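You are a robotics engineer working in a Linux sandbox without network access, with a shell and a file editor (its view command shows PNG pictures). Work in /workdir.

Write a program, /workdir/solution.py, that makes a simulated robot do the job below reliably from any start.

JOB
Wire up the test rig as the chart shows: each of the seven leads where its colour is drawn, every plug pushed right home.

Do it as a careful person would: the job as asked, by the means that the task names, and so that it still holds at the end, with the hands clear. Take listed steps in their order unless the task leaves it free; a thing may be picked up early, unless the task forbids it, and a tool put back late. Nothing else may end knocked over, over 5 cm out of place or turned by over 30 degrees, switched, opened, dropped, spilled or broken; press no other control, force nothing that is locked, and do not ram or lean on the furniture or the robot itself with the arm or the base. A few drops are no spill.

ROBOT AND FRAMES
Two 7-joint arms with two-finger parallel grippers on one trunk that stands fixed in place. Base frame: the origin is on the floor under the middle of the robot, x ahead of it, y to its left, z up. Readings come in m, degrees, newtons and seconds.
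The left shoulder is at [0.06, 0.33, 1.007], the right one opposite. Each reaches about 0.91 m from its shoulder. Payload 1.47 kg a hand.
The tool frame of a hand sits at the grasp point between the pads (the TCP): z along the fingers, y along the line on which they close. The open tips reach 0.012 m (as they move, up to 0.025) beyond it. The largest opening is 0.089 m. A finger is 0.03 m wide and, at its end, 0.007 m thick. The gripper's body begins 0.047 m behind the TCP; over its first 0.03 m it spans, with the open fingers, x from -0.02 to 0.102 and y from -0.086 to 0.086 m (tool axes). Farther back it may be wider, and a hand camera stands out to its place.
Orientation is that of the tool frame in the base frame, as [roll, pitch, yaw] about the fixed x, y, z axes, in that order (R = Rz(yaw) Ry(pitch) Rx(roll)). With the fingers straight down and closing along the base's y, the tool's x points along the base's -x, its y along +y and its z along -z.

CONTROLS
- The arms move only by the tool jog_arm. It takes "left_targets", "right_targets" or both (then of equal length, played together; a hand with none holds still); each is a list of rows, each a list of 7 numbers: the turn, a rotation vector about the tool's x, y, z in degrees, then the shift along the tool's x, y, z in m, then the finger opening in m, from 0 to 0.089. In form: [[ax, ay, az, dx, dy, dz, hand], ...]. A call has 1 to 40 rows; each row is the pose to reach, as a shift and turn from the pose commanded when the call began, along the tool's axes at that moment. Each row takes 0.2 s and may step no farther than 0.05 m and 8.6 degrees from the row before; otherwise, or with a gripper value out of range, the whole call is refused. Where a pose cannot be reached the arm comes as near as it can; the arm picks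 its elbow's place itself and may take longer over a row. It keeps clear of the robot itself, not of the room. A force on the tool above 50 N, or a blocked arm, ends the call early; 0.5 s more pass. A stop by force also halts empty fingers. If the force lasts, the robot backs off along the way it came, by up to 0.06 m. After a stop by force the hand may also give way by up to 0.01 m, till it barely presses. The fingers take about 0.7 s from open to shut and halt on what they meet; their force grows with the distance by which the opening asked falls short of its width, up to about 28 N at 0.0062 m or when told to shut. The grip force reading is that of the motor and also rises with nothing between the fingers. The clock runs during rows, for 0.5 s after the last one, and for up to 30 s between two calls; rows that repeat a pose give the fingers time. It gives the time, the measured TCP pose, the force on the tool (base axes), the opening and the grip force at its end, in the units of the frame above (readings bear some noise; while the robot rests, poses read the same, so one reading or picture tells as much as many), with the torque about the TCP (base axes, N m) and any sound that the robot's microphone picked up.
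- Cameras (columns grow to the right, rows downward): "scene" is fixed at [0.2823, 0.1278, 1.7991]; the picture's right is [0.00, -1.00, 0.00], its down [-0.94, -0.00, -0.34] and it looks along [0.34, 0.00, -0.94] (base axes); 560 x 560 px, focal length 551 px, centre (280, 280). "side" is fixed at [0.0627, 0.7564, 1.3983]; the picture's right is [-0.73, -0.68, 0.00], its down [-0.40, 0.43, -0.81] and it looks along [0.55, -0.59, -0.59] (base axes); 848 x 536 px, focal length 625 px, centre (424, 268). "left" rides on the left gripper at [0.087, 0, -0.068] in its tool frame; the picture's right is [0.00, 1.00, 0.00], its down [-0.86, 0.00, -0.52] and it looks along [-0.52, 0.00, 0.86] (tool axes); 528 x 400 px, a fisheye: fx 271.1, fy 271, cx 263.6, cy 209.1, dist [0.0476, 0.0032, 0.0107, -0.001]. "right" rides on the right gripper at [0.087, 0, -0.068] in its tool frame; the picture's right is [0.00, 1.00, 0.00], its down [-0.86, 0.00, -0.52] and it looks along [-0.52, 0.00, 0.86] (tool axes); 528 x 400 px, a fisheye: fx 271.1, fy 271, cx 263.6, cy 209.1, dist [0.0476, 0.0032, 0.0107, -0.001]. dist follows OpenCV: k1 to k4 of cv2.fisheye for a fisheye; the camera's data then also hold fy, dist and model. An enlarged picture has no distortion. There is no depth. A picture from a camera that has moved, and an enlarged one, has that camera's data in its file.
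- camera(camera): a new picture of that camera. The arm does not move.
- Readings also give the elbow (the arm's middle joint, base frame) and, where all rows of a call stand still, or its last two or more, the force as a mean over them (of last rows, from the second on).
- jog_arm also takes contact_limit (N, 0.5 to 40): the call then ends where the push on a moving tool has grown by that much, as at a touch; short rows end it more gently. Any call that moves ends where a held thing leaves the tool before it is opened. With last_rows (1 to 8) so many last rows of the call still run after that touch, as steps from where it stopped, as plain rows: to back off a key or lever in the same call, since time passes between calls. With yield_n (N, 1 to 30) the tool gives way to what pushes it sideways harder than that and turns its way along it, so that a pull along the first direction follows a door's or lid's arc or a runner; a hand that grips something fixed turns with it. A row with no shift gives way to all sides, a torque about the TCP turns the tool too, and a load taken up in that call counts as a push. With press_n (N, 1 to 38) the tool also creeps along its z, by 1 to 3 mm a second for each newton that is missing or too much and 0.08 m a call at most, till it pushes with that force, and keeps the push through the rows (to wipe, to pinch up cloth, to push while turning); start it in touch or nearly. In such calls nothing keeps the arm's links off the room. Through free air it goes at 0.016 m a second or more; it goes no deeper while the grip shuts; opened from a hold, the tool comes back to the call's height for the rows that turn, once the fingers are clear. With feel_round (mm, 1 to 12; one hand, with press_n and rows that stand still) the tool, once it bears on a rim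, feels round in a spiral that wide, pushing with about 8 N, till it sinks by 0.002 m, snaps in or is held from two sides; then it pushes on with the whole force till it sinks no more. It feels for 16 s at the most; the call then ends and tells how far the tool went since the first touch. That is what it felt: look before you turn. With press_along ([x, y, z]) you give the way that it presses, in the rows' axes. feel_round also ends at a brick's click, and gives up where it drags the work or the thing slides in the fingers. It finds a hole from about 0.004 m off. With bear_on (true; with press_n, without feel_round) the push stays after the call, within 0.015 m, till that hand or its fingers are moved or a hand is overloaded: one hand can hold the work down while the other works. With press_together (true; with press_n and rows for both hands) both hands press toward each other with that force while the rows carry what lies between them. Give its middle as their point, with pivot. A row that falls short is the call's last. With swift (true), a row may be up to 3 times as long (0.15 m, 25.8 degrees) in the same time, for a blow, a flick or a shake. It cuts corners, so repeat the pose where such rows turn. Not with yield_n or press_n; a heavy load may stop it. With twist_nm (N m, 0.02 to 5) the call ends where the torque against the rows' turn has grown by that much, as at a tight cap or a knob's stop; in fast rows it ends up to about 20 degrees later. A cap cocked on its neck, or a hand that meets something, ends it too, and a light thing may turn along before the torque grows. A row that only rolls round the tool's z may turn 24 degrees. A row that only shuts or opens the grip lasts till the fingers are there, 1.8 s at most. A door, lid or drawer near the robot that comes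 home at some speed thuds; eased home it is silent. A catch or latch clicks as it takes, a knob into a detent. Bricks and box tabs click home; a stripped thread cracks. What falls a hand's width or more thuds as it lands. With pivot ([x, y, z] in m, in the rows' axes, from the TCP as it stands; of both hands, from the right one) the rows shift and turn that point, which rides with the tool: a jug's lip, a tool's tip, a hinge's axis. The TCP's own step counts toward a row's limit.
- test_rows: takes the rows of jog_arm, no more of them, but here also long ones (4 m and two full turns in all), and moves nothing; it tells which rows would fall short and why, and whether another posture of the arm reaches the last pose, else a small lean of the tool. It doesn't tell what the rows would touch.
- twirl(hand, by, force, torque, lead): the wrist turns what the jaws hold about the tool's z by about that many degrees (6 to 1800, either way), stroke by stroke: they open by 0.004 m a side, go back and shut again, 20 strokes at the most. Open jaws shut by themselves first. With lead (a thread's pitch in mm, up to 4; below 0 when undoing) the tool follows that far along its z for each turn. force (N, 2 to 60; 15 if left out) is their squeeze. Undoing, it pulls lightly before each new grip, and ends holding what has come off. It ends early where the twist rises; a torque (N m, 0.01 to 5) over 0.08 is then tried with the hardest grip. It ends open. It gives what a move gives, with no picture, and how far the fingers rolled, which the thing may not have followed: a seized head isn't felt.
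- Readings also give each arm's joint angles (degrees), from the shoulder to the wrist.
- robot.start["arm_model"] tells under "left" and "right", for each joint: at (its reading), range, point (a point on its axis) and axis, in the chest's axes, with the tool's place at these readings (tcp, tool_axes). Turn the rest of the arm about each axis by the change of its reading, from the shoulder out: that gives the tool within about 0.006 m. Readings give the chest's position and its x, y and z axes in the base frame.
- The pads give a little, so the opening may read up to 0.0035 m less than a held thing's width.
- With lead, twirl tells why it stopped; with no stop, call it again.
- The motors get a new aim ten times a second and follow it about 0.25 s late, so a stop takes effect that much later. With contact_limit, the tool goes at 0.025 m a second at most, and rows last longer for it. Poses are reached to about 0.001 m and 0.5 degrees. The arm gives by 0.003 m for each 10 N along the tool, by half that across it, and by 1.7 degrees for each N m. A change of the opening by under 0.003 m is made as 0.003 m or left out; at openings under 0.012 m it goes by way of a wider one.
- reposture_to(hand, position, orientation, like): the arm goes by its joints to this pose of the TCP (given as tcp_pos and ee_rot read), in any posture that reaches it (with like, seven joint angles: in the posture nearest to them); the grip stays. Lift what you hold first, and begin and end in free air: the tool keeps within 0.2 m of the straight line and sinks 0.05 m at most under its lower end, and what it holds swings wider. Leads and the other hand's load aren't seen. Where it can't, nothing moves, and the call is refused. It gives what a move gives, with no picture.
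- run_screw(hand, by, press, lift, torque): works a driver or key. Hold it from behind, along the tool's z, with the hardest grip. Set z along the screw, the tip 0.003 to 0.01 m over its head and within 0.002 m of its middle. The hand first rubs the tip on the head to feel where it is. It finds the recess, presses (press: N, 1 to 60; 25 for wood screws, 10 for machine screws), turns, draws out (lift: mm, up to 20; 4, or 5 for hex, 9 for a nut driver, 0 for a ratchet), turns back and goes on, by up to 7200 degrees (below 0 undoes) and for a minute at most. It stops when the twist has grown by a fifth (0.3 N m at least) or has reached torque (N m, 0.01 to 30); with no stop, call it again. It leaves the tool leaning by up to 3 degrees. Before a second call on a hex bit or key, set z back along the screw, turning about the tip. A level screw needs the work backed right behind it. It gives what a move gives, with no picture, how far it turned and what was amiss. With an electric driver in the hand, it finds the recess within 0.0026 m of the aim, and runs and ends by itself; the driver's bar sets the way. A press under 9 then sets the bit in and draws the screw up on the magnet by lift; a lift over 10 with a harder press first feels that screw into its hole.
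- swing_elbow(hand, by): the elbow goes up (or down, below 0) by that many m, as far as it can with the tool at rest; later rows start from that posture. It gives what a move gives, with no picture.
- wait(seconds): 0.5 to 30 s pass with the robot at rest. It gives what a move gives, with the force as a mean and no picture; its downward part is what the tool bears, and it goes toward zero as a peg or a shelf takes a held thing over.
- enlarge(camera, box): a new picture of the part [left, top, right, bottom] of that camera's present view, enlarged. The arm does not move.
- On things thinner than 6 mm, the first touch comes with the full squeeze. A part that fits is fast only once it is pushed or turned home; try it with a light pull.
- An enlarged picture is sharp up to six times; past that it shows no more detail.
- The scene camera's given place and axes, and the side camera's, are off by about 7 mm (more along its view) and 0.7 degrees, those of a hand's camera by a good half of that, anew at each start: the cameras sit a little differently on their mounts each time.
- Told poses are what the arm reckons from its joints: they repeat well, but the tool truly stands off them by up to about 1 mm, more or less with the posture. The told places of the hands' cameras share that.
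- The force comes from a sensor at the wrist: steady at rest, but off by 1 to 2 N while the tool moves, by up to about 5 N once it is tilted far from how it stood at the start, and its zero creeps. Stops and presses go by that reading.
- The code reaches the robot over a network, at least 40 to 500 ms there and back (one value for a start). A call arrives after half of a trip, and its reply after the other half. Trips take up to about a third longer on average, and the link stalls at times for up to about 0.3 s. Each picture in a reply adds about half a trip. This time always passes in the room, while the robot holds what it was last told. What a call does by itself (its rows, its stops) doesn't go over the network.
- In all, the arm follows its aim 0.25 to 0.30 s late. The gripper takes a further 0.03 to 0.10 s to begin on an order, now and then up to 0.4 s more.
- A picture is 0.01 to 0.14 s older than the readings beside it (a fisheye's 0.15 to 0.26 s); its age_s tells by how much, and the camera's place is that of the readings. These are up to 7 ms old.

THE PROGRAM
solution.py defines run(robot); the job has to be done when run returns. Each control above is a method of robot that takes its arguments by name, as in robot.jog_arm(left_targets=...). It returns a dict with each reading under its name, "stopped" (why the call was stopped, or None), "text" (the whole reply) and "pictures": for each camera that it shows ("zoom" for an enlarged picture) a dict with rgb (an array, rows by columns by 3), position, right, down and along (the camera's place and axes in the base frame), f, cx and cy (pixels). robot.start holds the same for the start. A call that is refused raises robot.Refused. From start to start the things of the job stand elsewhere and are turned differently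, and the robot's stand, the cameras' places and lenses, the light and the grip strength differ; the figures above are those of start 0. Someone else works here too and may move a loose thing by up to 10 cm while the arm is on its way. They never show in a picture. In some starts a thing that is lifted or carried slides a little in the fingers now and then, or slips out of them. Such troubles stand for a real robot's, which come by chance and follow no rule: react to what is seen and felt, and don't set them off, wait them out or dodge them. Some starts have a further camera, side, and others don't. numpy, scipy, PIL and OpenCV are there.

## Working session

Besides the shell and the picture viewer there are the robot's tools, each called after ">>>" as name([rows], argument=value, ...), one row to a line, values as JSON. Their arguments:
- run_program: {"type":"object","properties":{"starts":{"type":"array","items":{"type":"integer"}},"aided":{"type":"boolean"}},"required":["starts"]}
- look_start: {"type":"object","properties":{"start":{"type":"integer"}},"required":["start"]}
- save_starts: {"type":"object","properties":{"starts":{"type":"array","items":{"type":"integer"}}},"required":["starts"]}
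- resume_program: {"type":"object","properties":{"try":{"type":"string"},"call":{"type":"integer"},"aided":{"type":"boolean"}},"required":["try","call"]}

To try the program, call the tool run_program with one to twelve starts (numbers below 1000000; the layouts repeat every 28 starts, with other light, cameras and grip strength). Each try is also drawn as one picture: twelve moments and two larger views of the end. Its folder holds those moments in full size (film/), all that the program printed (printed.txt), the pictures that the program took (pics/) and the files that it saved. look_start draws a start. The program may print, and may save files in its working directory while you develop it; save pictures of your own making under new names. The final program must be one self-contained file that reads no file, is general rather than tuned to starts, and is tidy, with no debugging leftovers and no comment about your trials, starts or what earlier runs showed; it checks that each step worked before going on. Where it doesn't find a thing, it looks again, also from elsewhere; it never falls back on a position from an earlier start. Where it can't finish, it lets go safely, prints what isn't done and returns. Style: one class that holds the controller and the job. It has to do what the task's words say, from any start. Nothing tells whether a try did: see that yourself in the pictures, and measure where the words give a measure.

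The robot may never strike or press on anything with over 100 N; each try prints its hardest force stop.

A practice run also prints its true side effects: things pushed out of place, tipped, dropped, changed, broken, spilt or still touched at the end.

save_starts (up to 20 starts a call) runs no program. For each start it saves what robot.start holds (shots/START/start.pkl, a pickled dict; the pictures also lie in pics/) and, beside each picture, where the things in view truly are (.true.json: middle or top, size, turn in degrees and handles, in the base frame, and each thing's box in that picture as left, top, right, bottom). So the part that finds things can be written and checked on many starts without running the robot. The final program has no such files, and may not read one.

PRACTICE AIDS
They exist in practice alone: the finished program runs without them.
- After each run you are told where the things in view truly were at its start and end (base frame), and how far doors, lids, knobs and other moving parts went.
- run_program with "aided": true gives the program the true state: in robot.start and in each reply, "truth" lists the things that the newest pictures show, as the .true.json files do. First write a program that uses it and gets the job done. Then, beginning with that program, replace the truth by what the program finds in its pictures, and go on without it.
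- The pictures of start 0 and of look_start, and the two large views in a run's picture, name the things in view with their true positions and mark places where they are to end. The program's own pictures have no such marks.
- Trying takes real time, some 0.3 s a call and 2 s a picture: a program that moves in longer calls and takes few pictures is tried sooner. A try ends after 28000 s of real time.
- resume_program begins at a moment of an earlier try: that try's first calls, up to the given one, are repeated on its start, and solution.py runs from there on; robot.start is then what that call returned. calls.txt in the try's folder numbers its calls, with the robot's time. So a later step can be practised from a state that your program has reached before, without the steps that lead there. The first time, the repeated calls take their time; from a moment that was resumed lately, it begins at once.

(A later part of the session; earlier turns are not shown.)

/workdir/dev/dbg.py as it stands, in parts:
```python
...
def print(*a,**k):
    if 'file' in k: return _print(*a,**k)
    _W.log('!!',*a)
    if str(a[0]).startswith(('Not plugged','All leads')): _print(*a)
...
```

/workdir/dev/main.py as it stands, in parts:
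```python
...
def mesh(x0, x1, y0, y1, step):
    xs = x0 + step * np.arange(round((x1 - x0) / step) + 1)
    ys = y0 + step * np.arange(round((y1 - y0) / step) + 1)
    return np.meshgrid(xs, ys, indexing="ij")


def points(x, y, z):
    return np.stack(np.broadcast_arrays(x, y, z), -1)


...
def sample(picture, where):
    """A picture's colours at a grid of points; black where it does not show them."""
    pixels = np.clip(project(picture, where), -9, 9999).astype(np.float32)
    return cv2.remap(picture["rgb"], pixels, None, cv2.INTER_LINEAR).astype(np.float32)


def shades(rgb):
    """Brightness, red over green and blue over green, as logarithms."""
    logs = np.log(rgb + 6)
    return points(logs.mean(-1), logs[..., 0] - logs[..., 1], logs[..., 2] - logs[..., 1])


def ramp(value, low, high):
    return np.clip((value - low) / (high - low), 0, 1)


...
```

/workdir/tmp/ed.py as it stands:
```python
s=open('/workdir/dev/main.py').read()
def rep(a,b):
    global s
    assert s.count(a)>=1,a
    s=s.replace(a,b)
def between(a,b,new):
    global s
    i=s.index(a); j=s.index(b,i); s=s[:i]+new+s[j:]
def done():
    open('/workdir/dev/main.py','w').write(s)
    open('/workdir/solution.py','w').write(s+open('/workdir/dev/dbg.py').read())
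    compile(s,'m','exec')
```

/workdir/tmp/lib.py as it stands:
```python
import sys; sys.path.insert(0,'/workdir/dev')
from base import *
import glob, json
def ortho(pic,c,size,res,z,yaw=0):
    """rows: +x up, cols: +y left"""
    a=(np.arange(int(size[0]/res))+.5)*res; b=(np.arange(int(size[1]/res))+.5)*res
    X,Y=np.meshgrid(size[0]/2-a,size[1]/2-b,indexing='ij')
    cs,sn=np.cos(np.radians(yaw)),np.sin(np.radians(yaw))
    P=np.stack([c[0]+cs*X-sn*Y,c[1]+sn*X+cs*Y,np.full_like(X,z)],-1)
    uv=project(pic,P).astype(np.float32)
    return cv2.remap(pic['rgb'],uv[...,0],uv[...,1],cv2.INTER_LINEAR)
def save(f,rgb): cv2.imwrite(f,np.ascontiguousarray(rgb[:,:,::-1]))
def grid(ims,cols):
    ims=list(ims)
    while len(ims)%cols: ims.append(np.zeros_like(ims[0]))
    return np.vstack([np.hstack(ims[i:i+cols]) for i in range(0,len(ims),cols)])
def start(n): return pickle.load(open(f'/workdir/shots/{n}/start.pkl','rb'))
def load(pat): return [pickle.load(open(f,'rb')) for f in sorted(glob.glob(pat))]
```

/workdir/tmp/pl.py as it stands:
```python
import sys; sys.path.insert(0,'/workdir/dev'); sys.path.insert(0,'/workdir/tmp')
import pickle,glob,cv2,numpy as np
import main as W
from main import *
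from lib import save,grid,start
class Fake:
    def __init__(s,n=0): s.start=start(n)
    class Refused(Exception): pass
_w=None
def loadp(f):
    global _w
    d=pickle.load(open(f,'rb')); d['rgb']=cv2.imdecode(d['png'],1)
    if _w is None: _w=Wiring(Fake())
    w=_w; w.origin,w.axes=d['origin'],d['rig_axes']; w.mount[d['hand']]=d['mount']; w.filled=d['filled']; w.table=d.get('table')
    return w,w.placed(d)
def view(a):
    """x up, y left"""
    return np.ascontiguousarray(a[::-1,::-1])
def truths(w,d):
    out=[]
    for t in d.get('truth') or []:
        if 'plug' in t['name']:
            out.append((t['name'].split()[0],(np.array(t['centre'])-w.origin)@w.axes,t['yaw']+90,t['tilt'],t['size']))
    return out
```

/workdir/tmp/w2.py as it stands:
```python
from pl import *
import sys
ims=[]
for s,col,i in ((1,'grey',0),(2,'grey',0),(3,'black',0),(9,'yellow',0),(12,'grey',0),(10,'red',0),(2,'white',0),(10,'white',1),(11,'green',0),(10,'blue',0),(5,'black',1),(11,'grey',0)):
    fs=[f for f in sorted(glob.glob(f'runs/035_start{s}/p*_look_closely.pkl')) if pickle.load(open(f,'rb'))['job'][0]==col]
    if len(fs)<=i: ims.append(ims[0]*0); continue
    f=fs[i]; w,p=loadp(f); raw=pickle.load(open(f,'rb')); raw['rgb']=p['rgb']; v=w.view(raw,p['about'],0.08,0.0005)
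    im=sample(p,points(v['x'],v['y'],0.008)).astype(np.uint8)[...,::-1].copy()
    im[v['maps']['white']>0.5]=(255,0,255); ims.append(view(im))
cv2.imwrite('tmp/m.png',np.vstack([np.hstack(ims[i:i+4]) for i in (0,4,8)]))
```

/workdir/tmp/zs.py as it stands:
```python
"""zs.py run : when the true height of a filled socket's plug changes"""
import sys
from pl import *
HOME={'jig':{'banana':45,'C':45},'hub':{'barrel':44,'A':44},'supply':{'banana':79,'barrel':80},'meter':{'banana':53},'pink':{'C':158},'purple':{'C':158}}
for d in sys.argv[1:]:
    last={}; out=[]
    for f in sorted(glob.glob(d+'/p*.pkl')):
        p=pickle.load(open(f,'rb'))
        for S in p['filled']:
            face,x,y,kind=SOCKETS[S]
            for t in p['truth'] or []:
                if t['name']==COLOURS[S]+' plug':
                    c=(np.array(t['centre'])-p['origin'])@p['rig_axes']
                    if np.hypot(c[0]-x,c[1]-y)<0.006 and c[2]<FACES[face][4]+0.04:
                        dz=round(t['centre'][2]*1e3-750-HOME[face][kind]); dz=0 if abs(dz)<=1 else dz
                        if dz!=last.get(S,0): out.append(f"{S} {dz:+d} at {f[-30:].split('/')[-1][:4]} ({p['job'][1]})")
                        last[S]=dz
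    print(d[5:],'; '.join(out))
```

View /workdir/tmp/m.png

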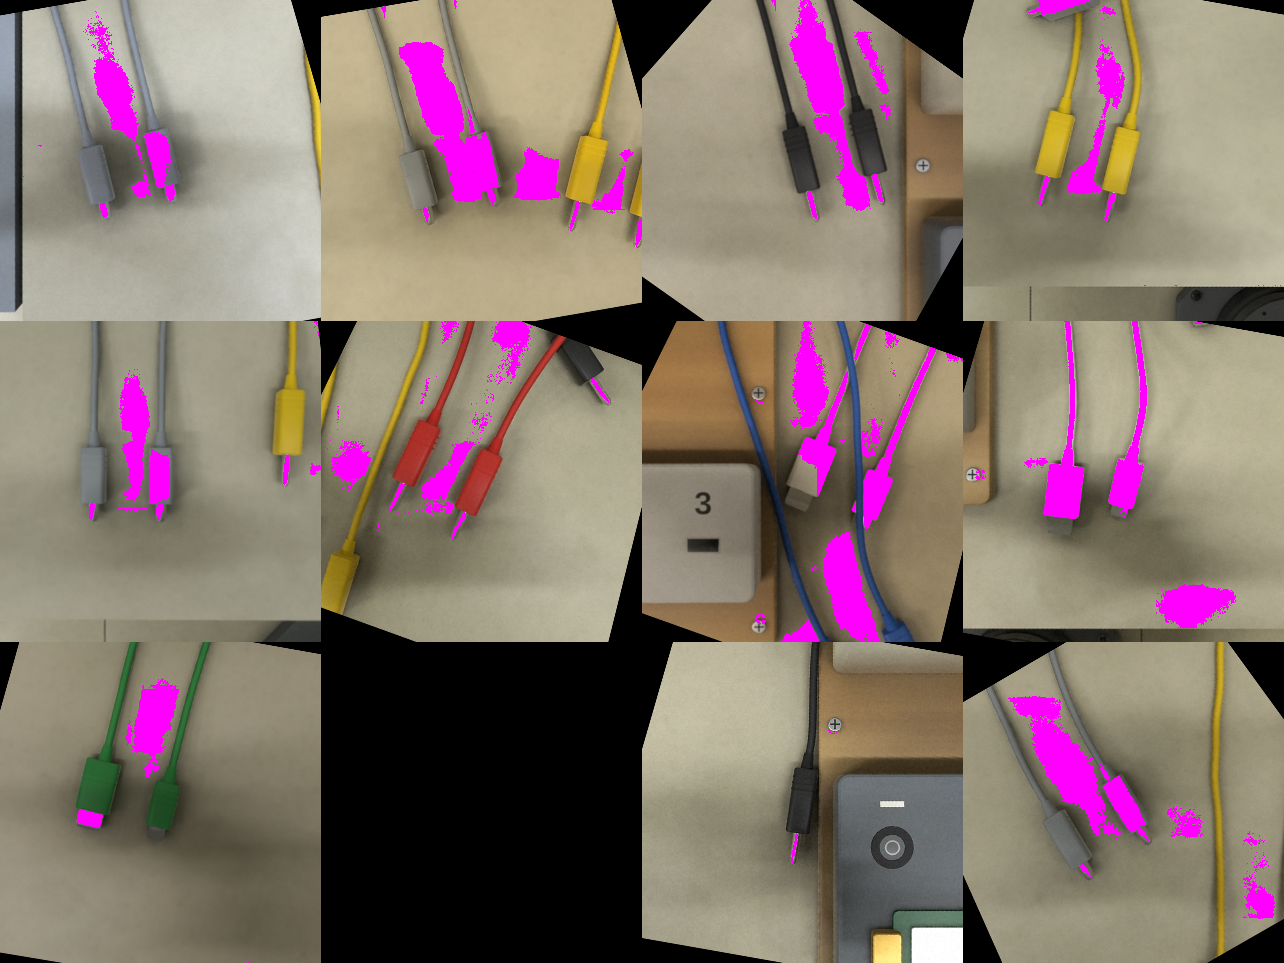

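```bash
cd /workdir && cat > tmp/w3.py <<'EOF'
from pl import *
for s in (1,2,3,5,9,10,11,12):
    out=[]
    for f in [f for f in sorted(glob.glob(f'runs/035_start{s}/p*_look_closely.pkl')) if pickle.load(open(f,'rb'))['job'][0]=='white'][:4]:
        w,p=loadp(f)
        for t in p['truth']:
            c=(np.array(t['centre'])-w.origin)@w.axes if 'centre' in t else None
            if t['name']!='white plug' or np.linalg.norm((c-p['about'])[:2])>0.03: continue
            x,y=mesh(-0.003,0.003,-0.003,0.003,0.0005); a=shades(sample(p,points(x+c[0]+0.004,y+c[1],0.008))).reshape(-1,3)
            x,y=mesh(-0.04,0.04,-0.04,0.04,0.002); b=np.median(shades(sample(p,points(x+c[0],y+c[1],0.0))).reshape(-1,3),axis=0)
            d=np.median(a,axis=0)-b; out.append(f"{d[0]:.2f}/{d[2]-d[1]:.3f}±{np.std(a[:,2]-a[:,1]):.3f}")
    print(s,*out)
EOF
python tmp/w3.py
```

```text
1 0.61/0.127±0.009 0.63/0.155±0.008 0.44/0.137±0.004 0.37/0.109±0.010
2 0.38/0.099±0.011 0.36/0.143±0.007 0.40/0.113±0.011 0.38/0.146±0.007
3 0.47/0.132±0.007 0.34/0.135±0.006 0.31/0.130±0.009
5 0.51/0.144±0.004 0.45/0.135±0.005 0.49/0.150±0.004 0.35/0.133±0.004
9 0.37/0.115±0.009 0.25/0.094±0.009 0.50/0.165±0.004
10 0.36/0.134±0.007 0.36/0.130±0.005 0.47/0.153±0.005 0.44/0.156±0.006
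11 0.41/0.133±0.007 0.48/0.138±0.004 0.34/0.132±0.004 0.36/0.119±0.072
12 0.38/0.138±0.006 0.52/0.158±0.005 0.30/0.133±0.005 0.37/0.140±0.005
```

```bash
cd /workdir && cat > tmp/e1.py <<'EOF'
import sys; sys.path.insert(0,'tmp')
from ed import *
between("        window = np.ones((round(0.028","        maps[\"grey\"]","""        maps["white"] = plain * ramp(coolness, 0.03, 0.085) * ramp(light, -0.15, 0.05)
""")
done()
EOF
python tmp/e1.py; python tmp/w1.py 'runs/035_start*' look_closely 12 | cut -c1-700; python tmp/w1.py 'runs/035_start*' find_plugs 4 | head -2; python tmp/w2.py
```

```text
79 Counter({'ok': 70, 'edge': 15, 'miss': 1})
score [1.05 1.15 1.17] err [-1.9  0.1  1.7] rank [61  9] fp [0.6  0.63 0.66 0.89]
[('1/p052', 'edge', 1.16), ('1/p055', 'edge', 1.19), ('1/p057', 'edge', 1.18), ('1/p059', 'edge', 1.21), ('1/p063', 'edge', 1.18), ('1/p065', 'edge', 1.17), ('1/p067', 'edge', 1.18), ('11/p051', 'edge', 1.12), ('11/p058', 'edge', 1.2), ('12/p081', 'edge', 1.21), ('12/p083', 'edge', 1.2), ('12/p085', 'edge', 1.2), ('12/p087', 'edge', 1.2), ('12/p089', 'edge', 1.22), ('2/p064', 'edge', 1.03), ('9/p055', 'miss', 0.0)]
31 Counter({'ok': 53, 'wrong': 3, 'edge': 3})
score [0.86 1.01 1.05] err [-1.1  1.   3.6] rank [28 25] fp [0.64 0.7  0.75 1.02]
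```

>>> run_program(starts=[13,14,15,16,17,18,19,20,21,22], aided=true)

```text
start 13: the program ran to its end; ended at 964 s after 529 calls; force stops 0; side effects: tr green lead b is still touched; picture: runs/036_start13/film.png
truly, at the start (base frame, m): black lead middle [0.678, 0.174, 0.753]; black plug middle [0.557, 0.201, 0.756], turned -106.0 degrees; black plug middle [0.547, 0.169, 0.756], turned -106.0 degrees; red lead middle [0.642, 0.261, 0.753]; red plug middle [0.514, 0.277, 0.756], turned -90.0 degrees; red plug middle [0.512, 0.243, 0.756], turned -90.0 degrees; yellow lead middle [0.691, 0.318, 0.753]; yellow plug middle [0.578, 0.381, 0.756], turned -112.0 degrees; yellow plug middle [0.565, 0.351, 0.756], turned -107.0 degrees; grey lead middle [0.625, 0.408, 0.753]; grey plug middle [0.504, 0.436, 0.756], turned -100.0 degrees; grey plug middle [0.498, 0.402, 0.756], turned -100.0 degrees; white lead middle [0.593, -0.22, 0.752]; white plug middle [0.477, -0.188, 0.754], turned -109.0 degrees; white plug middle [0.466, -0.221, 0.754], turned -109.0 degrees; blue lead middle [0.675, -0.263, 0.752]
truly, at the end (base frame, m): black lead middle [0.678, 0.174, 0.753]; black plug middle [0.557, 0.201, 0.756], turned -106.0 degrees; black plug middle [0.547, 0.169, 0.756], turned -106.0 degrees; red lead middle [0.642, 0.261, 0.753]; red plug middle [0.514, 0.277, 0.756], turned -90.0 degrees; red plug middle [0.512, 0.243, 0.756], turned -90.0 degrees; yellow lead middle [0.691, 0.318, 0.753]; yellow plug middle [0.578, 0.381, 0.756], turned -112.0 degrees; yellow plug middle [0.565, 0.351, 0.756], turned -107.0 degrees; grey lead middle [0.625, 0.408, 0.753]; grey plug middle [0.504, 0.436, 0.756], turned -100.0 degrees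; grey plug middle [0.498, 0.402, 0.756], turned -100.0 degrees; white lead middle [0.452, -0.045, 0.716]; white plug middle [0.543, -0.076, 0.794], turned 90.0 degrees; white plug middle [0.428, -0.05, 0.525], turned -116.0 degrees; blue lead middle [0.674, -0.254, 0.752]
            ^^^^^^^^^^^^^^^^^^^^^^^^^^
KeyError: 'time cap'

start 14: the program ran to its end; ended at 903 s after 432 calls; force stops 1, the hardest at 50 N; side effects: none; picture: runs/036_start14/film.png
truly, at the start (base frame, m): black lead middle [0.676, 0.304, 0.753]; black plug middle [0.547, 0.315, 0.756], turned -87.0 degrees; black plug middle [0.549, 0.281, 0.756], turned -87.0 degrees; red lead middle [0.562, 0.371, 0.753]; red plug middle [0.435, 0.396, 0.756], turned -94.0 degrees; red plug middle [0.432, 0.362, 0.756], turned -94.0 degrees; yellow lead middle [0.644, 0.438, 0.762]; yellow plug middle [0.517, 0.447, 0.756], turned -63.0 degrees; yellow plug middle [0.518, 0.411, 0.756], turned -120.0 degrees; grey lead middle [0.689, 0.474, 0.754]; grey plug middle [0.588, 0.549, 0.756], turned -122.0 degrees; grey plug middle [0.571, 0.52, 0.756], turned -116.0 degrees; white lead middle [0.652, -0.169, 0.752]; white plug middle [0.527, -0.156, 0.754], turned -88.0 degrees; white plug middle [0.528, -0.19, 0.754], turned -88.0 degrees; blue lead middle [0.535, -0.173, 0.756]
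truly, at the end (base frame, m): black lead middle [0.676, 0.304, 0.753]; black plug middle [0.547, 0.315, 0.756], turned -87.0 degrees; black plug middle [0.549, 0.281, 0.756], turned -87.0 degrees; red lead middle [0.562, 0.371, 0.753]; red plug middle [0.435, 0.396, 0.756], turned -94.0 degrees; red plug middle [0.432, 0.362, 0.756], turned -94.0 degrees; yellow lead middle [0.644, 0.438, 0.762]; yellow plug middle [0.517, 0.447, 0.756], turned -63.0 degrees; yellow plug middle [0.518, 0.411, 0.756], turned -120.0 degrees; grey lead middle [0.689, 0.474, 0.754]; grey plug middle [0.588, 0.549, 0.756], turned -122.0 degrees; grey plug middle [0.571, 0.52, 0.756], turned -116.0 degrees; white lead middle [0.565, 0.054, 0.853]; white plug middle [0.493, 0.024, 0.794], turned 90.0 degrees; white plug middle [0.517, 0.138, 0.795], turned -91.0 degrees; blue lead middle [0.603, -0.044, 0.87]
Not plugged in: jig -, jig +, hub 12V, supply +, supply -, supply 12V, meter A, meter COM

start 15: the program ran to its end; ended at 907 s after 572 calls; force stops 0; side effects: tr blue lead b is still touched; picture: runs/036_start15/film.png
truly, at the start (base frame, m): black lead middle [0.669, 0.13, 0.757]; black plug middle [0.552, 0.172, 0.756], turned -111.0 degrees; black plug middle [0.539, 0.14, 0.756], turned -111.0 degrees; red lead middle [0.606, 0.183, 0.753]; red plug middle [0.488, 0.235, 0.756], turned -106.0 degrees; red plug middle [0.478, 0.203, 0.756], turned -106.0 degrees; yellow lead middle [0.552, 0.286, 0.753]; yellow plug middle [0.425, 0.308, 0.756], turned -92.0 degrees; yellow plug middle [0.424, 0.274, 0.756], turned -92.0 degrees; grey lead middle [0.567, 0.363, 0.753]; grey plug middle [0.444, 0.395, 0.756], turned -97.0 degrees;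 grey plug middle [0.44, 0.361, 0.756], turned -97.0 degrees; white lead middle [0.645, -0.289, 0.752]; white plug middle [0.526, -0.249, 0.754], turned -100.0 degrees; white plug middle [0.519, -0.283, 0.754], turned -100.0 degrees; blue lead middle [0.537, -0.378, 0.752]
truly, at the end (base frame, m): black lead middle [0.669, 0.13, 0.757]; black plug middle [0.552, 0.172, 0.756], turned -111.0 degrees; black plug middle [0.539, 0.14, 0.756], turned -111.0 degrees; red lead middle [0.606, 0.183, 0.753]; red plug middle [0.488, 0.235, 0.756], turned -106.0 degrees; red plug middle [0.478, 0.203, 0.756], turned -106.0 degrees; yellow lead middle [0.552, 0.286, 0.753]; yellow plug middle [0.425, 0.308, 0.756], turned -92.0 degrees; yellow plug middle [0.424, 0.274, 0.756], turned -92.0 degrees; grey lead middle [0.567, 0.363, 0.753]; grey plug middle [0.444, 0.395, 0.756], turned -97.0 degrees; grey plug middle [0.44, 0.361, 0.756], turned -97.0 degrees; white lead middle [0.603, -0.162, 0.829]; white plug middle [0.503, -0.261, 0.755], turned 126.0 degrees; white plug middle [0.56, -0.073, 0.77], turned 123.0 degrees; blue lead middle [0.634, -0.201, 0.85]
            ^^^^^^^^^^^^^^^^^^^^^^^^^^
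KeyError: 'time cap'

start 16: the program ran to its end; ended at 888 s after 480 calls; force stops 2, the hardest at 50 N; side effects: tr purple tipped; tr green lead b is still touched; picture: runs/036_start16/film.png
truly, at the start (base frame, m): black lead middle [0.523, 0.136, 0.753]; black plug middle [0.397, 0.153, 0.756], turned -95.0 degrees; black plug middle [0.394, 0.12, 0.756], turned -95.0 degrees; red lead middle [0.6, 0.237, 0.753]; red plug middle [0.471, 0.245, 0.756], turned -86.0 degrees; red plug middle [0.473, 0.211, 0.756], turned -86.0 degrees; yellow lead middle [0.563, 0.325, 0.754]; yellow plug middle [0.436, 0.347, 0.756], turned -91.0 degrees; yellow plug middle [0.434, 0.311, 0.756], turned -92.0 degrees; grey lead middle [0.487, 0.329, 0.753]; grey plug middle [0.379, 0.395, 0.756], turned -113.0 degrees; grey plug middle [0.365, 0.364, 0.756], turned -116.0 degrees; white lead middle [0.594, -0.254, 0.752]; white plug middle [0.47, -0.235, 0.754], turned -91.0 degrees; white plug middle [0.469, -0.269, 0.754], turned -91.0 degrees; blue lead middle [0.567, -0.362, 0.752]
truly, at the end (base frame, m): black lead middle [0.523, 0.136, 0.753]; black plug middle [0.397, 0.153, 0.756], turned -95.0 degrees; black plug middle [0.394, 0.12, 0.756], turned -95.0 degrees; red lead middle [0.6, 0.237, 0.753]; red plug middle [0.471, 0.245, 0.756], turned -86.0 degrees; red plug middle [0.473, 0.211, 0.756], turned -86.0 degrees; yellow lead middle [0.563, 0.325, 0.754]; yellow plug middle [0.436, 0.347, 0.756], turned -91.0 degrees; yellow plug middle [0.434, 0.311, 0.756], turned -92.0 degrees; grey lead middle [0.487, 0.329, 0.753]; grey plug middle [0.379, 0.395, 0.756], turned -113.0 degrees; grey plug middle [0.365, 0.364,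 0.756], turned -116.0 degrees; white lead middle [0.491, -0.21, 0.785]; white plug middle [0.443, -0.127, 0.794], turned 89.0 degrees; white plug middle [0.543, -0.114, 0.764], turned 2.0 degrees; blue lead middle [0.571, -0.353, 0.752]
            ^^^^^^^^^^^^^^^^^^^^^^^^^^
KeyError: 'time cap'

start 17: the program ran to its end; ended at 901 s after 499 calls; force stops 0; side effects: none; picture: runs/036_start17/film.png
truly, at the start (base frame, m): black lead middle [0.611, 0.323, 0.753]; black plug middle [0.495, 0.357, 0.756], turned -115.0 degrees; black plug middle [0.481, 0.326, 0.756], turned -115.0 degrees; red lead middle [0.738, 0.4, 0.753]; red plug middle [0.632, 0.421, 0.756], turned -122.0 degrees; red plug middle [0.614, 0.392, 0.756], turned -122.0 degrees; yellow lead middle [0.618, 0.499, 0.754]; yellow plug middle [0.493, 0.466, 0.756], turned -68.0 degrees; yellow plug middle [0.505, 0.434, 0.756], turned -69.0 degrees; grey lead middle [0.635, 0.531, 0.753]; grey plug middle [0.52, 0.584, 0.756], turned -104.0 degrees; grey plug middle [0.51, 0.551, 0.756], turned -106.0 degrees; white lead middle [0.565, -0.039, 0.755]; white plug middle [0.438, -0.014, 0.754], turned -82.0 degrees; white plug middle [0.456, -0.033, 0.754], turned -86.0 degrees; blue lead middle [0.585, -0.18, 0.756]
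truly, at the end (base frame, m): black lead middle [0.611, 0.323, 0.753]; black plug middle [0.495, 0.357, 0.756], turned -115.0 degrees; black plug middle [0.481, 0.326, 0.756], turned -115.0 degrees; red lead middle [0.738, 0.4, 0.753]; red plug middle [0.632, 0.421, 0.756], turned -122.0 degrees; red plug middle [0.614, 0.392, 0.756], turned -122.0 degrees; yellow lead middle [0.618, 0.499, 0.754]; yellow plug middle [0.493, 0.466, 0.756], turned -68.0 degrees; yellow plug middle [0.505, 0.434, 0.756], turned -69.0 degrees; grey lead middle [0.635, 0.531, 0.753]; grey plug middle [0.52, 0.584, 0.756], turned -104.0 degrees; grey plug middle [0.51, 0.551, 0.756], turned -106.0 degrees; white lead middle [0.606, 0.112, 0.848]; white plug middle [0.543, 0.073, 0.794], turned -90.0 degrees; white plug middle [0.567, 0.188, 0.795], turned -91.0 degrees; blue lead middle [0.718, 0.008, 0.835]
            ^^^^^^^^^^^^^^^^^^^^^^^^^^
KeyError: 'time cap'

start 18: the program ran to its end; ended at 634 s after 374 calls; force stops 0; side effects: none; picture: runs/036_start18/film.png
truly, at the start (base frame, m): black lead middle [0.651, 0.282, 0.753]; black plug middle [0.529, 0.315, 0.756], turned -103.0 degrees; black plug middle [0.521, 0.282, 0.756], turned -103.0 degrees; red lead middle [0.639, 0.388, 0.757]; red plug middle [0.51, 0.395, 0.756], turned -82.0 degrees; red plug middle [0.515, 0.361, 0.756], turned -82.0 degrees; yellow lead middle [0.707, 0.411, 0.753]; yellow plug middle [0.584, 0.452, 0.756], turned -100.0 degrees; yellow plug middle [0.578, 0.418, 0.756], turned -100.0 degrees; grey lead middle [0.587, 0.527, 0.753]; grey plug middle [0.464, 0.553, 0.756], turned -94.0 degrees; grey plug middle [0.461, 0.519, 0.756], turned -94.0 degrees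; white lead middle [0.589, -0.093, 0.758]; white plug middle [0.483, -0.164, 0.754], turned -34.0 degrees; white plug middle [0.481, -0.106, 0.754], turned -56.0 degrees; blue lead middle [0.694, -0.237, 0.752]
truly, at the end (base frame, m): black lead middle [0.651, 0.282, 0.753]; black plug middle [0.529, 0.315, 0.756], turned -103.0 degrees; black plug middle [0.521, 0.282, 0.756], turned -103.0 degrees; red lead middle [0.639, 0.388, 0.757]; red plug middle [0.51, 0.395, 0.756], turned -82.0 degrees; red plug middle [0.515, 0.361, 0.756], turned -82.0 degrees; yellow lead middle [0.707, 0.411, 0.753]; yellow plug middle [0.584, 0.452, 0.756], turned -100.0 degrees; yellow plug middle [0.578, 0.418, 0.756], turned -100.0 degrees; grey lead middle [0.587, 0.527, 0.753]; grey plug middle [0.464, 0.553, 0.756], turned -94.0 degrees; grey plug middle [0.461, 0.519, 0.756], turned -94.0 degrees; white lead middle [0.593, -0.016, 0.782]; white plug middle [0.543, 0.024, 0.794], turned -90.0 degrees; white plug middle [0.569, 0.092, 0.764], turned -114.0 degrees; blue lead middle [0.663, -0.059, 0.862]
Not plugged in: jig -, jig +, jig DATA, hub 12V, supply +, supply -, supply 12V, meter A, meter COM

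start 19: the program ran to its end; ended at 889 s after 490 calls; force stops 0; side effects: tr blue lead b is still touched; picture: runs/036_start19/film.png
truly, at the start (base frame, m): black lead middle [0.59, 0.236, 0.753]; black plug middle [0.465, 0.27, 0.756], turned -98.0 degrees; black plug middle [0.461, 0.236, 0.756], turned -98.0 degrees; red lead middle [0.719, 0.31, 0.753]; red plug middle [0.607, 0.345, 0.756], turned -74.0 degrees; red plug middle [0.617, 0.313, 0.756], turned -74.0 degrees; yellow lead middle [0.595, 0.401, 0.753]; yellow plug middle [0.465, 0.397, 0.756], turned -76.0 degrees; yellow plug middle [0.473, 0.364, 0.756], turned -76.0 degrees; grey lead middle [0.745, 0.438, 0.753]; grey plug middle [0.626, 0.481, 0.756], turned -102.0 degrees; grey plug middle [0.619, 0.448, 0.756], turned -102.0 degrees; white lead middle [0.65, -0.194, 0.753]; white plug middle [0.535, -0.139, 0.754], turned -110.0 degrees; white plug middle [0.53, -0.164, 0.754], turned -108.0 degrees; blue lead middle [0.61, -0.238, 0.753]
truly, at the end (base frame, m): black lead middle [0.59, 0.236, 0.753]; black plug middle [0.465, 0.27, 0.756], turned -98.0 degrees; black plug middle [0.461, 0.236, 0.756], turned -98.0 degrees; red lead middle [0.719, 0.31, 0.753]; red plug middle [0.607, 0.345, 0.756], turned -74.0 degrees; red plug middle [0.617, 0.313, 0.756], turned -74.0 degrees; yellow lead middle [0.595, 0.401, 0.753]; yellow plug middle [0.465, 0.397, 0.756], turned -76.0 degrees; yellow plug middle [0.473, 0.364, 0.756], turned -76.0 degrees; grey lead middle [0.745, 0.438, 0.753]; grey plug middle [0.626, 0.481, 0.756], turned -102.0 degrees; grey plug middle [0.619, 0.448, 0.756], turned -102.0 degrees; white lead middle [0.628, 0.008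, 0.838]; white plug middle [0.543, -0.027, 0.794], turned 90.0 degrees; white plug middle [0.567, 0.088, 0.795], turned -92.0 degrees; blue lead middle [0.614, -0.064, 0.869]
            ^^^^^^^^^^^^^^^^^^^^^^^^^^
KeyError: 'time cap'

start 20: the program ran to its end; ended at 716 s after 374 calls; force stops 0; side effects: none; picture: runs/036_start20/film.png
truly, at the start (base frame, m): black lead middle [0.494, 0.28, 0.753]; black plug middle [0.374, 0.317, 0.756], turned -108.0 degrees; black plug middle [0.363, 0.285, 0.756], turned -108.0 degrees; red lead middle [0.496, 0.43, 0.757]; red plug middle [0.377, 0.393, 0.756], turned -71.0 degrees; red plug middle [0.388, 0.361, 0.756], turned -71.0 degrees; yellow lead middle [0.563, 0.367, 0.753]; yellow plug middle [0.462, 0.449, 0.756], turned -121.0 degrees; yellow plug middle [0.444, 0.42, 0.756], turned -121.0 degrees; grey lead middle [0.652, 0.492, 0.753]; grey plug middle [0.532, 0.531, 0.756], turned -100.0 degrees; grey plug middle [0.526, 0.498, 0.756], turned -100.0 degrees; white lead middle [0.514, -0.113, 0.752]; white plug middle [0.39, -0.092, 0.754], turned -92.0 degrees; white plug middle [0.389, -0.126, 0.754], turned -92.0 degrees; blue lead middle [0.589, -0.277, 0.752]
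truly, at the end (base frame, m): black lead middle [0.494, 0.28, 0.753]; black plug middle [0.374, 0.317, 0.756], turned -108.0 degrees; black plug middle [0.363, 0.285, 0.756], turned -108.0 degrees; red lead middle [0.496, 0.43, 0.757]; red plug middle [0.377, 0.393, 0.756], turned -71.0 degrees; red plug middle [0.388, 0.361, 0.756], turned -71.0 degrees; yellow lead middle [0.563, 0.367, 0.753]; yellow plug middle [0.462, 0.449, 0.756], turned -121.0 degrees; yellow plug middle [0.444, 0.42, 0.756], turned -121.0 degrees; grey lead middle [0.652, 0.492, 0.753]; grey plug middle [0.532, 0.531, 0.756], turned -100.0 degrees; grey plug middle [0.526, 0.498, 0.756], turned -100.0 degrees; white lead middle [0.514, 0.053, 0.851]; white plug middle [0.442, 0.024, 0.794], turned 90.0 degrees; white plug middle [0.467, 0.138, 0.796], turned -92.0 degrees; blue lead middle [0.556, -0.023, 0.864]
Not plugged in: jig -, jig +, hub 12V, supply +, supply -, supply 12V, meter A, meter COM

start 21: the program ran to its end; ended at 923 s after 519 calls; force stops 0; side effects: none; picture: runs/036_start21/film.png
truly, at the start (base frame, m): black lead middle [0.602, 0.182, 0.753]; black plug middle [0.476, 0.211, 0.756], turned -95.0 degrees; black plug middle [0.473, 0.177, 0.756], turned -95.0 degrees; red lead middle [0.648, 0.28, 0.753]; red plug middle [0.519, 0.292, 0.756], turned -88.0 degrees; red plug middle [0.521, 0.258, 0.756], turned -88.0 degrees; yellow lead middle [0.591, 0.36, 0.753]; yellow plug middle [0.461, 0.362, 0.756], turned -83.0 degrees; yellow plug middle [0.465, 0.328, 0.756], turned -83.0 degrees; grey lead middle [0.664, 0.421, 0.753]; grey plug middle [0.538, 0.436, 0.756], turned -89.0 degrees; grey plug middle [0.539, 0.402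, 0.756], turned -89.0 degrees; white lead middle [0.728, -0.271, 0.752]; white plug middle [0.615, -0.216, 0.754], turned -108.0 degrees; white plug middle [0.604, -0.248, 0.754], turned -108.0 degrees; blue lead middle [0.658, -0.392, 0.754]
truly, at the end (base frame, m): black lead middle [0.602, 0.182, 0.753]; black plug middle [0.476, 0.211, 0.756], turned -95.0 degrees; black plug middle [0.473, 0.177, 0.756], turned -95.0 degrees; red lead middle [0.648, 0.28, 0.753]; red plug middle [0.519, 0.292, 0.756], turned -88.0 degrees; red plug middle [0.521, 0.258, 0.756], turned -88.0 degrees; yellow lead middle [0.591, 0.36, 0.753]; yellow plug middle [0.461, 0.362, 0.756], turned -83.0 degrees; yellow plug middle [0.465, 0.328, 0.756], turned -83.0 degrees; grey lead middle [0.664, 0.421, 0.753]; grey plug middle [0.538, 0.436, 0.756], turned -89.0 degrees; grey plug middle [0.539, 0.402, 0.756], turned -89.0 degrees; white lead middle [0.614, -0.052, 0.836]; white plug middle [0.542, -0.076, 0.795], turned 90.0 degrees; white plug middle [0.567, 0.038, 0.795], turned -90.0 degrees; blue lead middle [0.707, -0.248, 0.752]
            ^^^^^^^^^^^^^^^^^^^^^^^^^^
KeyError: 'time cap'

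start 22: the program ran to its end; ended at 791 s after 454 calls; force stops 0; side effects: tr purple tipped; picture: runs/036_start22/film.png
truly, at the start (base frame, m): black lead middle [0.6, 0.187, 0.753]; black plug middle [0.473, 0.163, 0.756], turned -73.0 degrees; black plug middle [0.483, 0.131, 0.756], turned -71.0 degrees; red lead middle [0.581, 0.231, 0.753]; red plug middle [0.448, 0.235, 0.756], turned -84.0 degrees; red plug middle [0.458, 0.206, 0.756], turned -87.0 degrees; yellow lead middle [0.668, 0.233, 0.754]; yellow plug middle [0.576, 0.318, 0.756], turned -117.0 degrees; yellow plug middle [0.536, 0.272, 0.756], turned -113.0 degrees; grey lead middle [0.559, 0.418, 0.753]; grey plug middle [0.435, 0.397, 0.756], turned -73.0 degrees; grey plug middle [0.445, 0.365, 0.756], turned -73.0 degrees; white lead middle [0.536, -0.272, 0.753]; white plug middle [0.405, -0.242, 0.754], turned -98.0 degrees; white plug middle [0.422, -0.278, 0.754], turned -105.0 degrees; blue lead middle [0.665, -0.291, 0.755]
truly, at the end (base frame, m): black lead middle [0.6, 0.187, 0.753]; black plug middle [0.473, 0.163, 0.756], turned -73.0 degrees; black plug middle [0.483, 0.131, 0.756], turned -71.0 degrees; red lead middle [0.581, 0.231, 0.753]; red plug middle [0.448, 0.235, 0.756], turned -84.0 degrees; red plug middle [0.458, 0.206, 0.756], turned -87.0 degrees; yellow lead middle [0.668, 0.233, 0.754]; yellow plug middle [0.576, 0.318, 0.756], turned -117.0 degrees; yellow plug middle [0.536, 0.272, 0.756], turned -113.0 degrees; grey lead middle [0.559, 0.418, 0.753]; grey plug middle [0.435, 0.397, 0.756], turned -73.0 degrees; grey plug middle [0.445, 0.365, 0.756], turned -73.0 degrees; white lead middle [0.566, -0.112, 0.837];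 white plug middle [0.493, -0.126, 0.794], turned 89.0 degrees; white plug middle [0.517, -0.013, 0.796], turned -93.0 degrees; blue lead middle [0.585, -0.227, 0.758]
            ^^^^^^^^^^^^^^^^^^^^^^^^^^
KeyError: 'time cap'
```

```bash
cd /workdir; W=290 python tmp/sm.py runs/036_start*/log.txt; python tmp/zs.py runs/036_start*
```

```text
--- 036_start13
46 jig DATA: S(-99,-304,340) T(-72,-347,8) ok
88 hub 1: S(-95,-246,44) S(-61,-366,76) N(-67,-368,72) N(-64,-369,76) S(-61,-370,76) S(-79,-368,68) ANEW POP FAIL POP ok == S(8,-393,96) S(-58,-380,80) N(-81,-372,68) N(-78,-374,72) S(-74,-376,72) S(-51,-361,76) ANEW POP !plug has slipped == S(-48,-364,68) T(-60,-405,80) ok
390 purple phone: S(41,-464,352) S(-2,-408,352) T(-58,-344,348) FAIL FAIL FAIL !plug did not go in N(-49,-350,324) N(-46,-351,320)
--- 036_start14
47 jig DATA: S(15,-372,4) T(-14,-374,4) FAIL !plug sits badly in fin S(-12,-371,16) T(-44,-374,16) !plug sits badly in fin N(-42,-375,4) N(-61,-385,4) == S(-92,-387,4) S(-44,-354,340) T(-58,-373,340) ok
235 hub 1: N(-31,-270,24) T(-50,-291,24) ok
276 purple phone: S(-86,-479,32) T(-13,-378,28) ok
320 hub 2: T(5,-374,28) ok
344 pink phone: S(-86,-352,28) T(-59,-377,28) ok
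388 hub 3: N(40,-270,340) T(30,-300,348) ok !jig -, jig +, hub 12V,
--- 036_start15
49 jig DATA: T(6,-316,348) !held thing left tool;  T(-2,-316,348) ok
102 hub 1: N(33,-270,20) S(28,-279,24) S(28,-301,40) POP !right hand did not arr T(-10,-321,44) !something lies under f N(-8,-320,44) T(-24,-306,32) !something lies under f ANEW !plug could not be grip == T(-19,-303,28) !something lies under f S(-8,-293,36) S(2,-326,44) T(-22,-308,36) !som
405 purple phone: S(-39,-448,16) S(6,-356,352) T(11,-331,336) ok
472 hub 2: !it found no way there; == Ne(103,-304,32) S(114,-320,36) Te(26,-331,32) ok
530 pink phone: S(-90,-362,336) T(-1,-332,336) FAIL
--- 036_start16
49 jig DATA: S(6,-302,0) T(-60,-331,0) ok
92 hub 1: N(21,-270,16) N(24,-271,16) S(24,-276,24) POP S(-22,-297,32) S(-39,-344,28) S(-44,-316,4) ANEW !plug could not be grip == T(-76,-347,4) FAIL ok
247 purple phone: S(-61,-505,12) T(-75,-350,352) ok
292 hub 2: T(43,-367,36) !plug sits badly in fin T(41,-371,44) FAIL FAIL FAIL !plug did not go in S(39,-372,72) S(17,-405,92) Ne(-9,-394,96) Ne(-13,-389,96) ANEW POP FAIL
--- 036_start17
52 jig DATA: S(-108,-264,4) N(-69,-303,356) T(-91,-287,0) ok
112 hub 1: Se(-106,-228,40) Te(-13,-328,64) ok
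156 purple phone: S(58,-466,32) S(-14,-333,12) T(-1,-379,12) ok
228 hub 2: Ne(84,-348,48) Ne(79,-343,44) Se(70,-332,40) Se(21,-344,36) Te(0,-360,36) ok
318 pink phone: S(86,-236,8) S(46,-326,36) N(42,-322,36) N(25,-335,32) S(46,-326,40) S(35,-318,32) == S(41,-321,32) S(45,-324,36) N(41,-322,32) N(24,-332,32) S(25,-332,32)
--- 036_start18
52 jig DATA: T(-84,-287,32) FAIL !plug has slipped == ==
140 hub 1: S(-72,-307,84) T(-77,-388,88) ok
186 purple phone: S(55,-534,8) T(-28,-349,356) ok
237 hub 2: S(55,-404,44) T(-11,-334,24) ok
279 pink phone: S(7,-404,20) S(-15,-348,16) T(-60,-360,16) ok
343 hub 3: T(-7,-348,40) ok !jig -, jig +, jig DATA
--- 036_start19
46 jig DATA: S(-33,-297,344) T(-61,-318,344) ok
88 hub 1: Ne(-29,-268,356) Ne(-32,-281,4) Se(-32,-293,12) Se(-75,-300,20) Te(-64,-330,36) ok
177 purple phone: S(3,-475,328) T(-1,-347,328) FAIL ok
253 hub 2: S(108,-287,60) S(22,-329,40) T(18,-362,44) ok
320 pink phone: Ne(-63,-374,60) Ne(-89,-359,52) Se(-112,-339,44) Te(-75,-376,52) ok
392 hub 3: S(-84,-165,344) THUD S(6,-272,36) N(10,-337,48) N(14,-310,40) T(-6,-322,40) !something lies under f S(0,-312,40) ANEW
--- 036_start20
47 jig DATA: S(-73,-308,0) T(-74,-348,0) ok
89 hub 1: Ne(-74,-270,16) Ne(-77,-274,12) Se(-75,-280,16) T(-61,-330,48) STOP ok
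171 purple phone: S(-21,-512,344) S(18,-350,324) T(-15,-359,324) ok
232 hub 2: Ne(93,-308,32) Ne(94,-308,32) Se(94,-308,32) Te(22,-328,32) ok
301 pink phone: S(11,-414,352) T(1,-347,352) ok
344 hub 3: Te(3,-352,52) ok !jig -, jig +, hub 12V,
--- 036_start21
44 jig DATA: S(41,-331,340) T(1,-345,340) ok
85 hub 1: S(50,-270,24) T(3,-334,44) !something lies under f T(3,-335,44) !something lies under f S(3,-334,44) N(-32,-338,36) N(-30,-336,36) ANEW POP ok == Ne(14,-436,88) Ne(17,-438,84) S(27,-439,84) T(-75,-390,68) ok
269 purple phone: N(-39,-430,8) S(-48,-442,4) T(-17,-348,348) ok
335 hub 2: Ne(67,-288,20) Ne(69,-288,20) Se(69,-288,20) !something lies under f Se(69,-289,20) !something lies under f Ne(69,-289,20) Ne(70,-289,20) ANEW POP FAIL !plug has slipped == T(41,-395,40) ok
496 pink phone: N(43,-359,16)
--- 036_start22
49 jig DATA: S(-92,-311,344) T(-60,-316,344) ok
90 hub 1: T(-112,-258,352) ok
142 purple phone: T(-69,-380,36) ok
170 hub 2: S(-29,-285,52) S(5,-320,84) N(43,-340,100) Ne(41,-335,104) Ne(29,-334,96) Ne(16,-330,88) ANEW POP ok == S(-9,-417,48) S(-52,-418,40) N(-88,-376,28) N(-79,-375,32) S(-77,-374,32) S(-13,-433,40) ANEW !plug sits badly in fin == T(-80,-471,324) !something lies under f T(-81,-470,320) !somethi
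036_start13 
036_start14 
036_start15 jig DATA +2 at p021 (hub 1)
036_start16 
036_start17 
036_start18 
036_start19 
036_start20 
036_start21 jig DATA +2 at p024 (hub 1); jig DATA +0 at p029 (hub 1)
036_start22 
```

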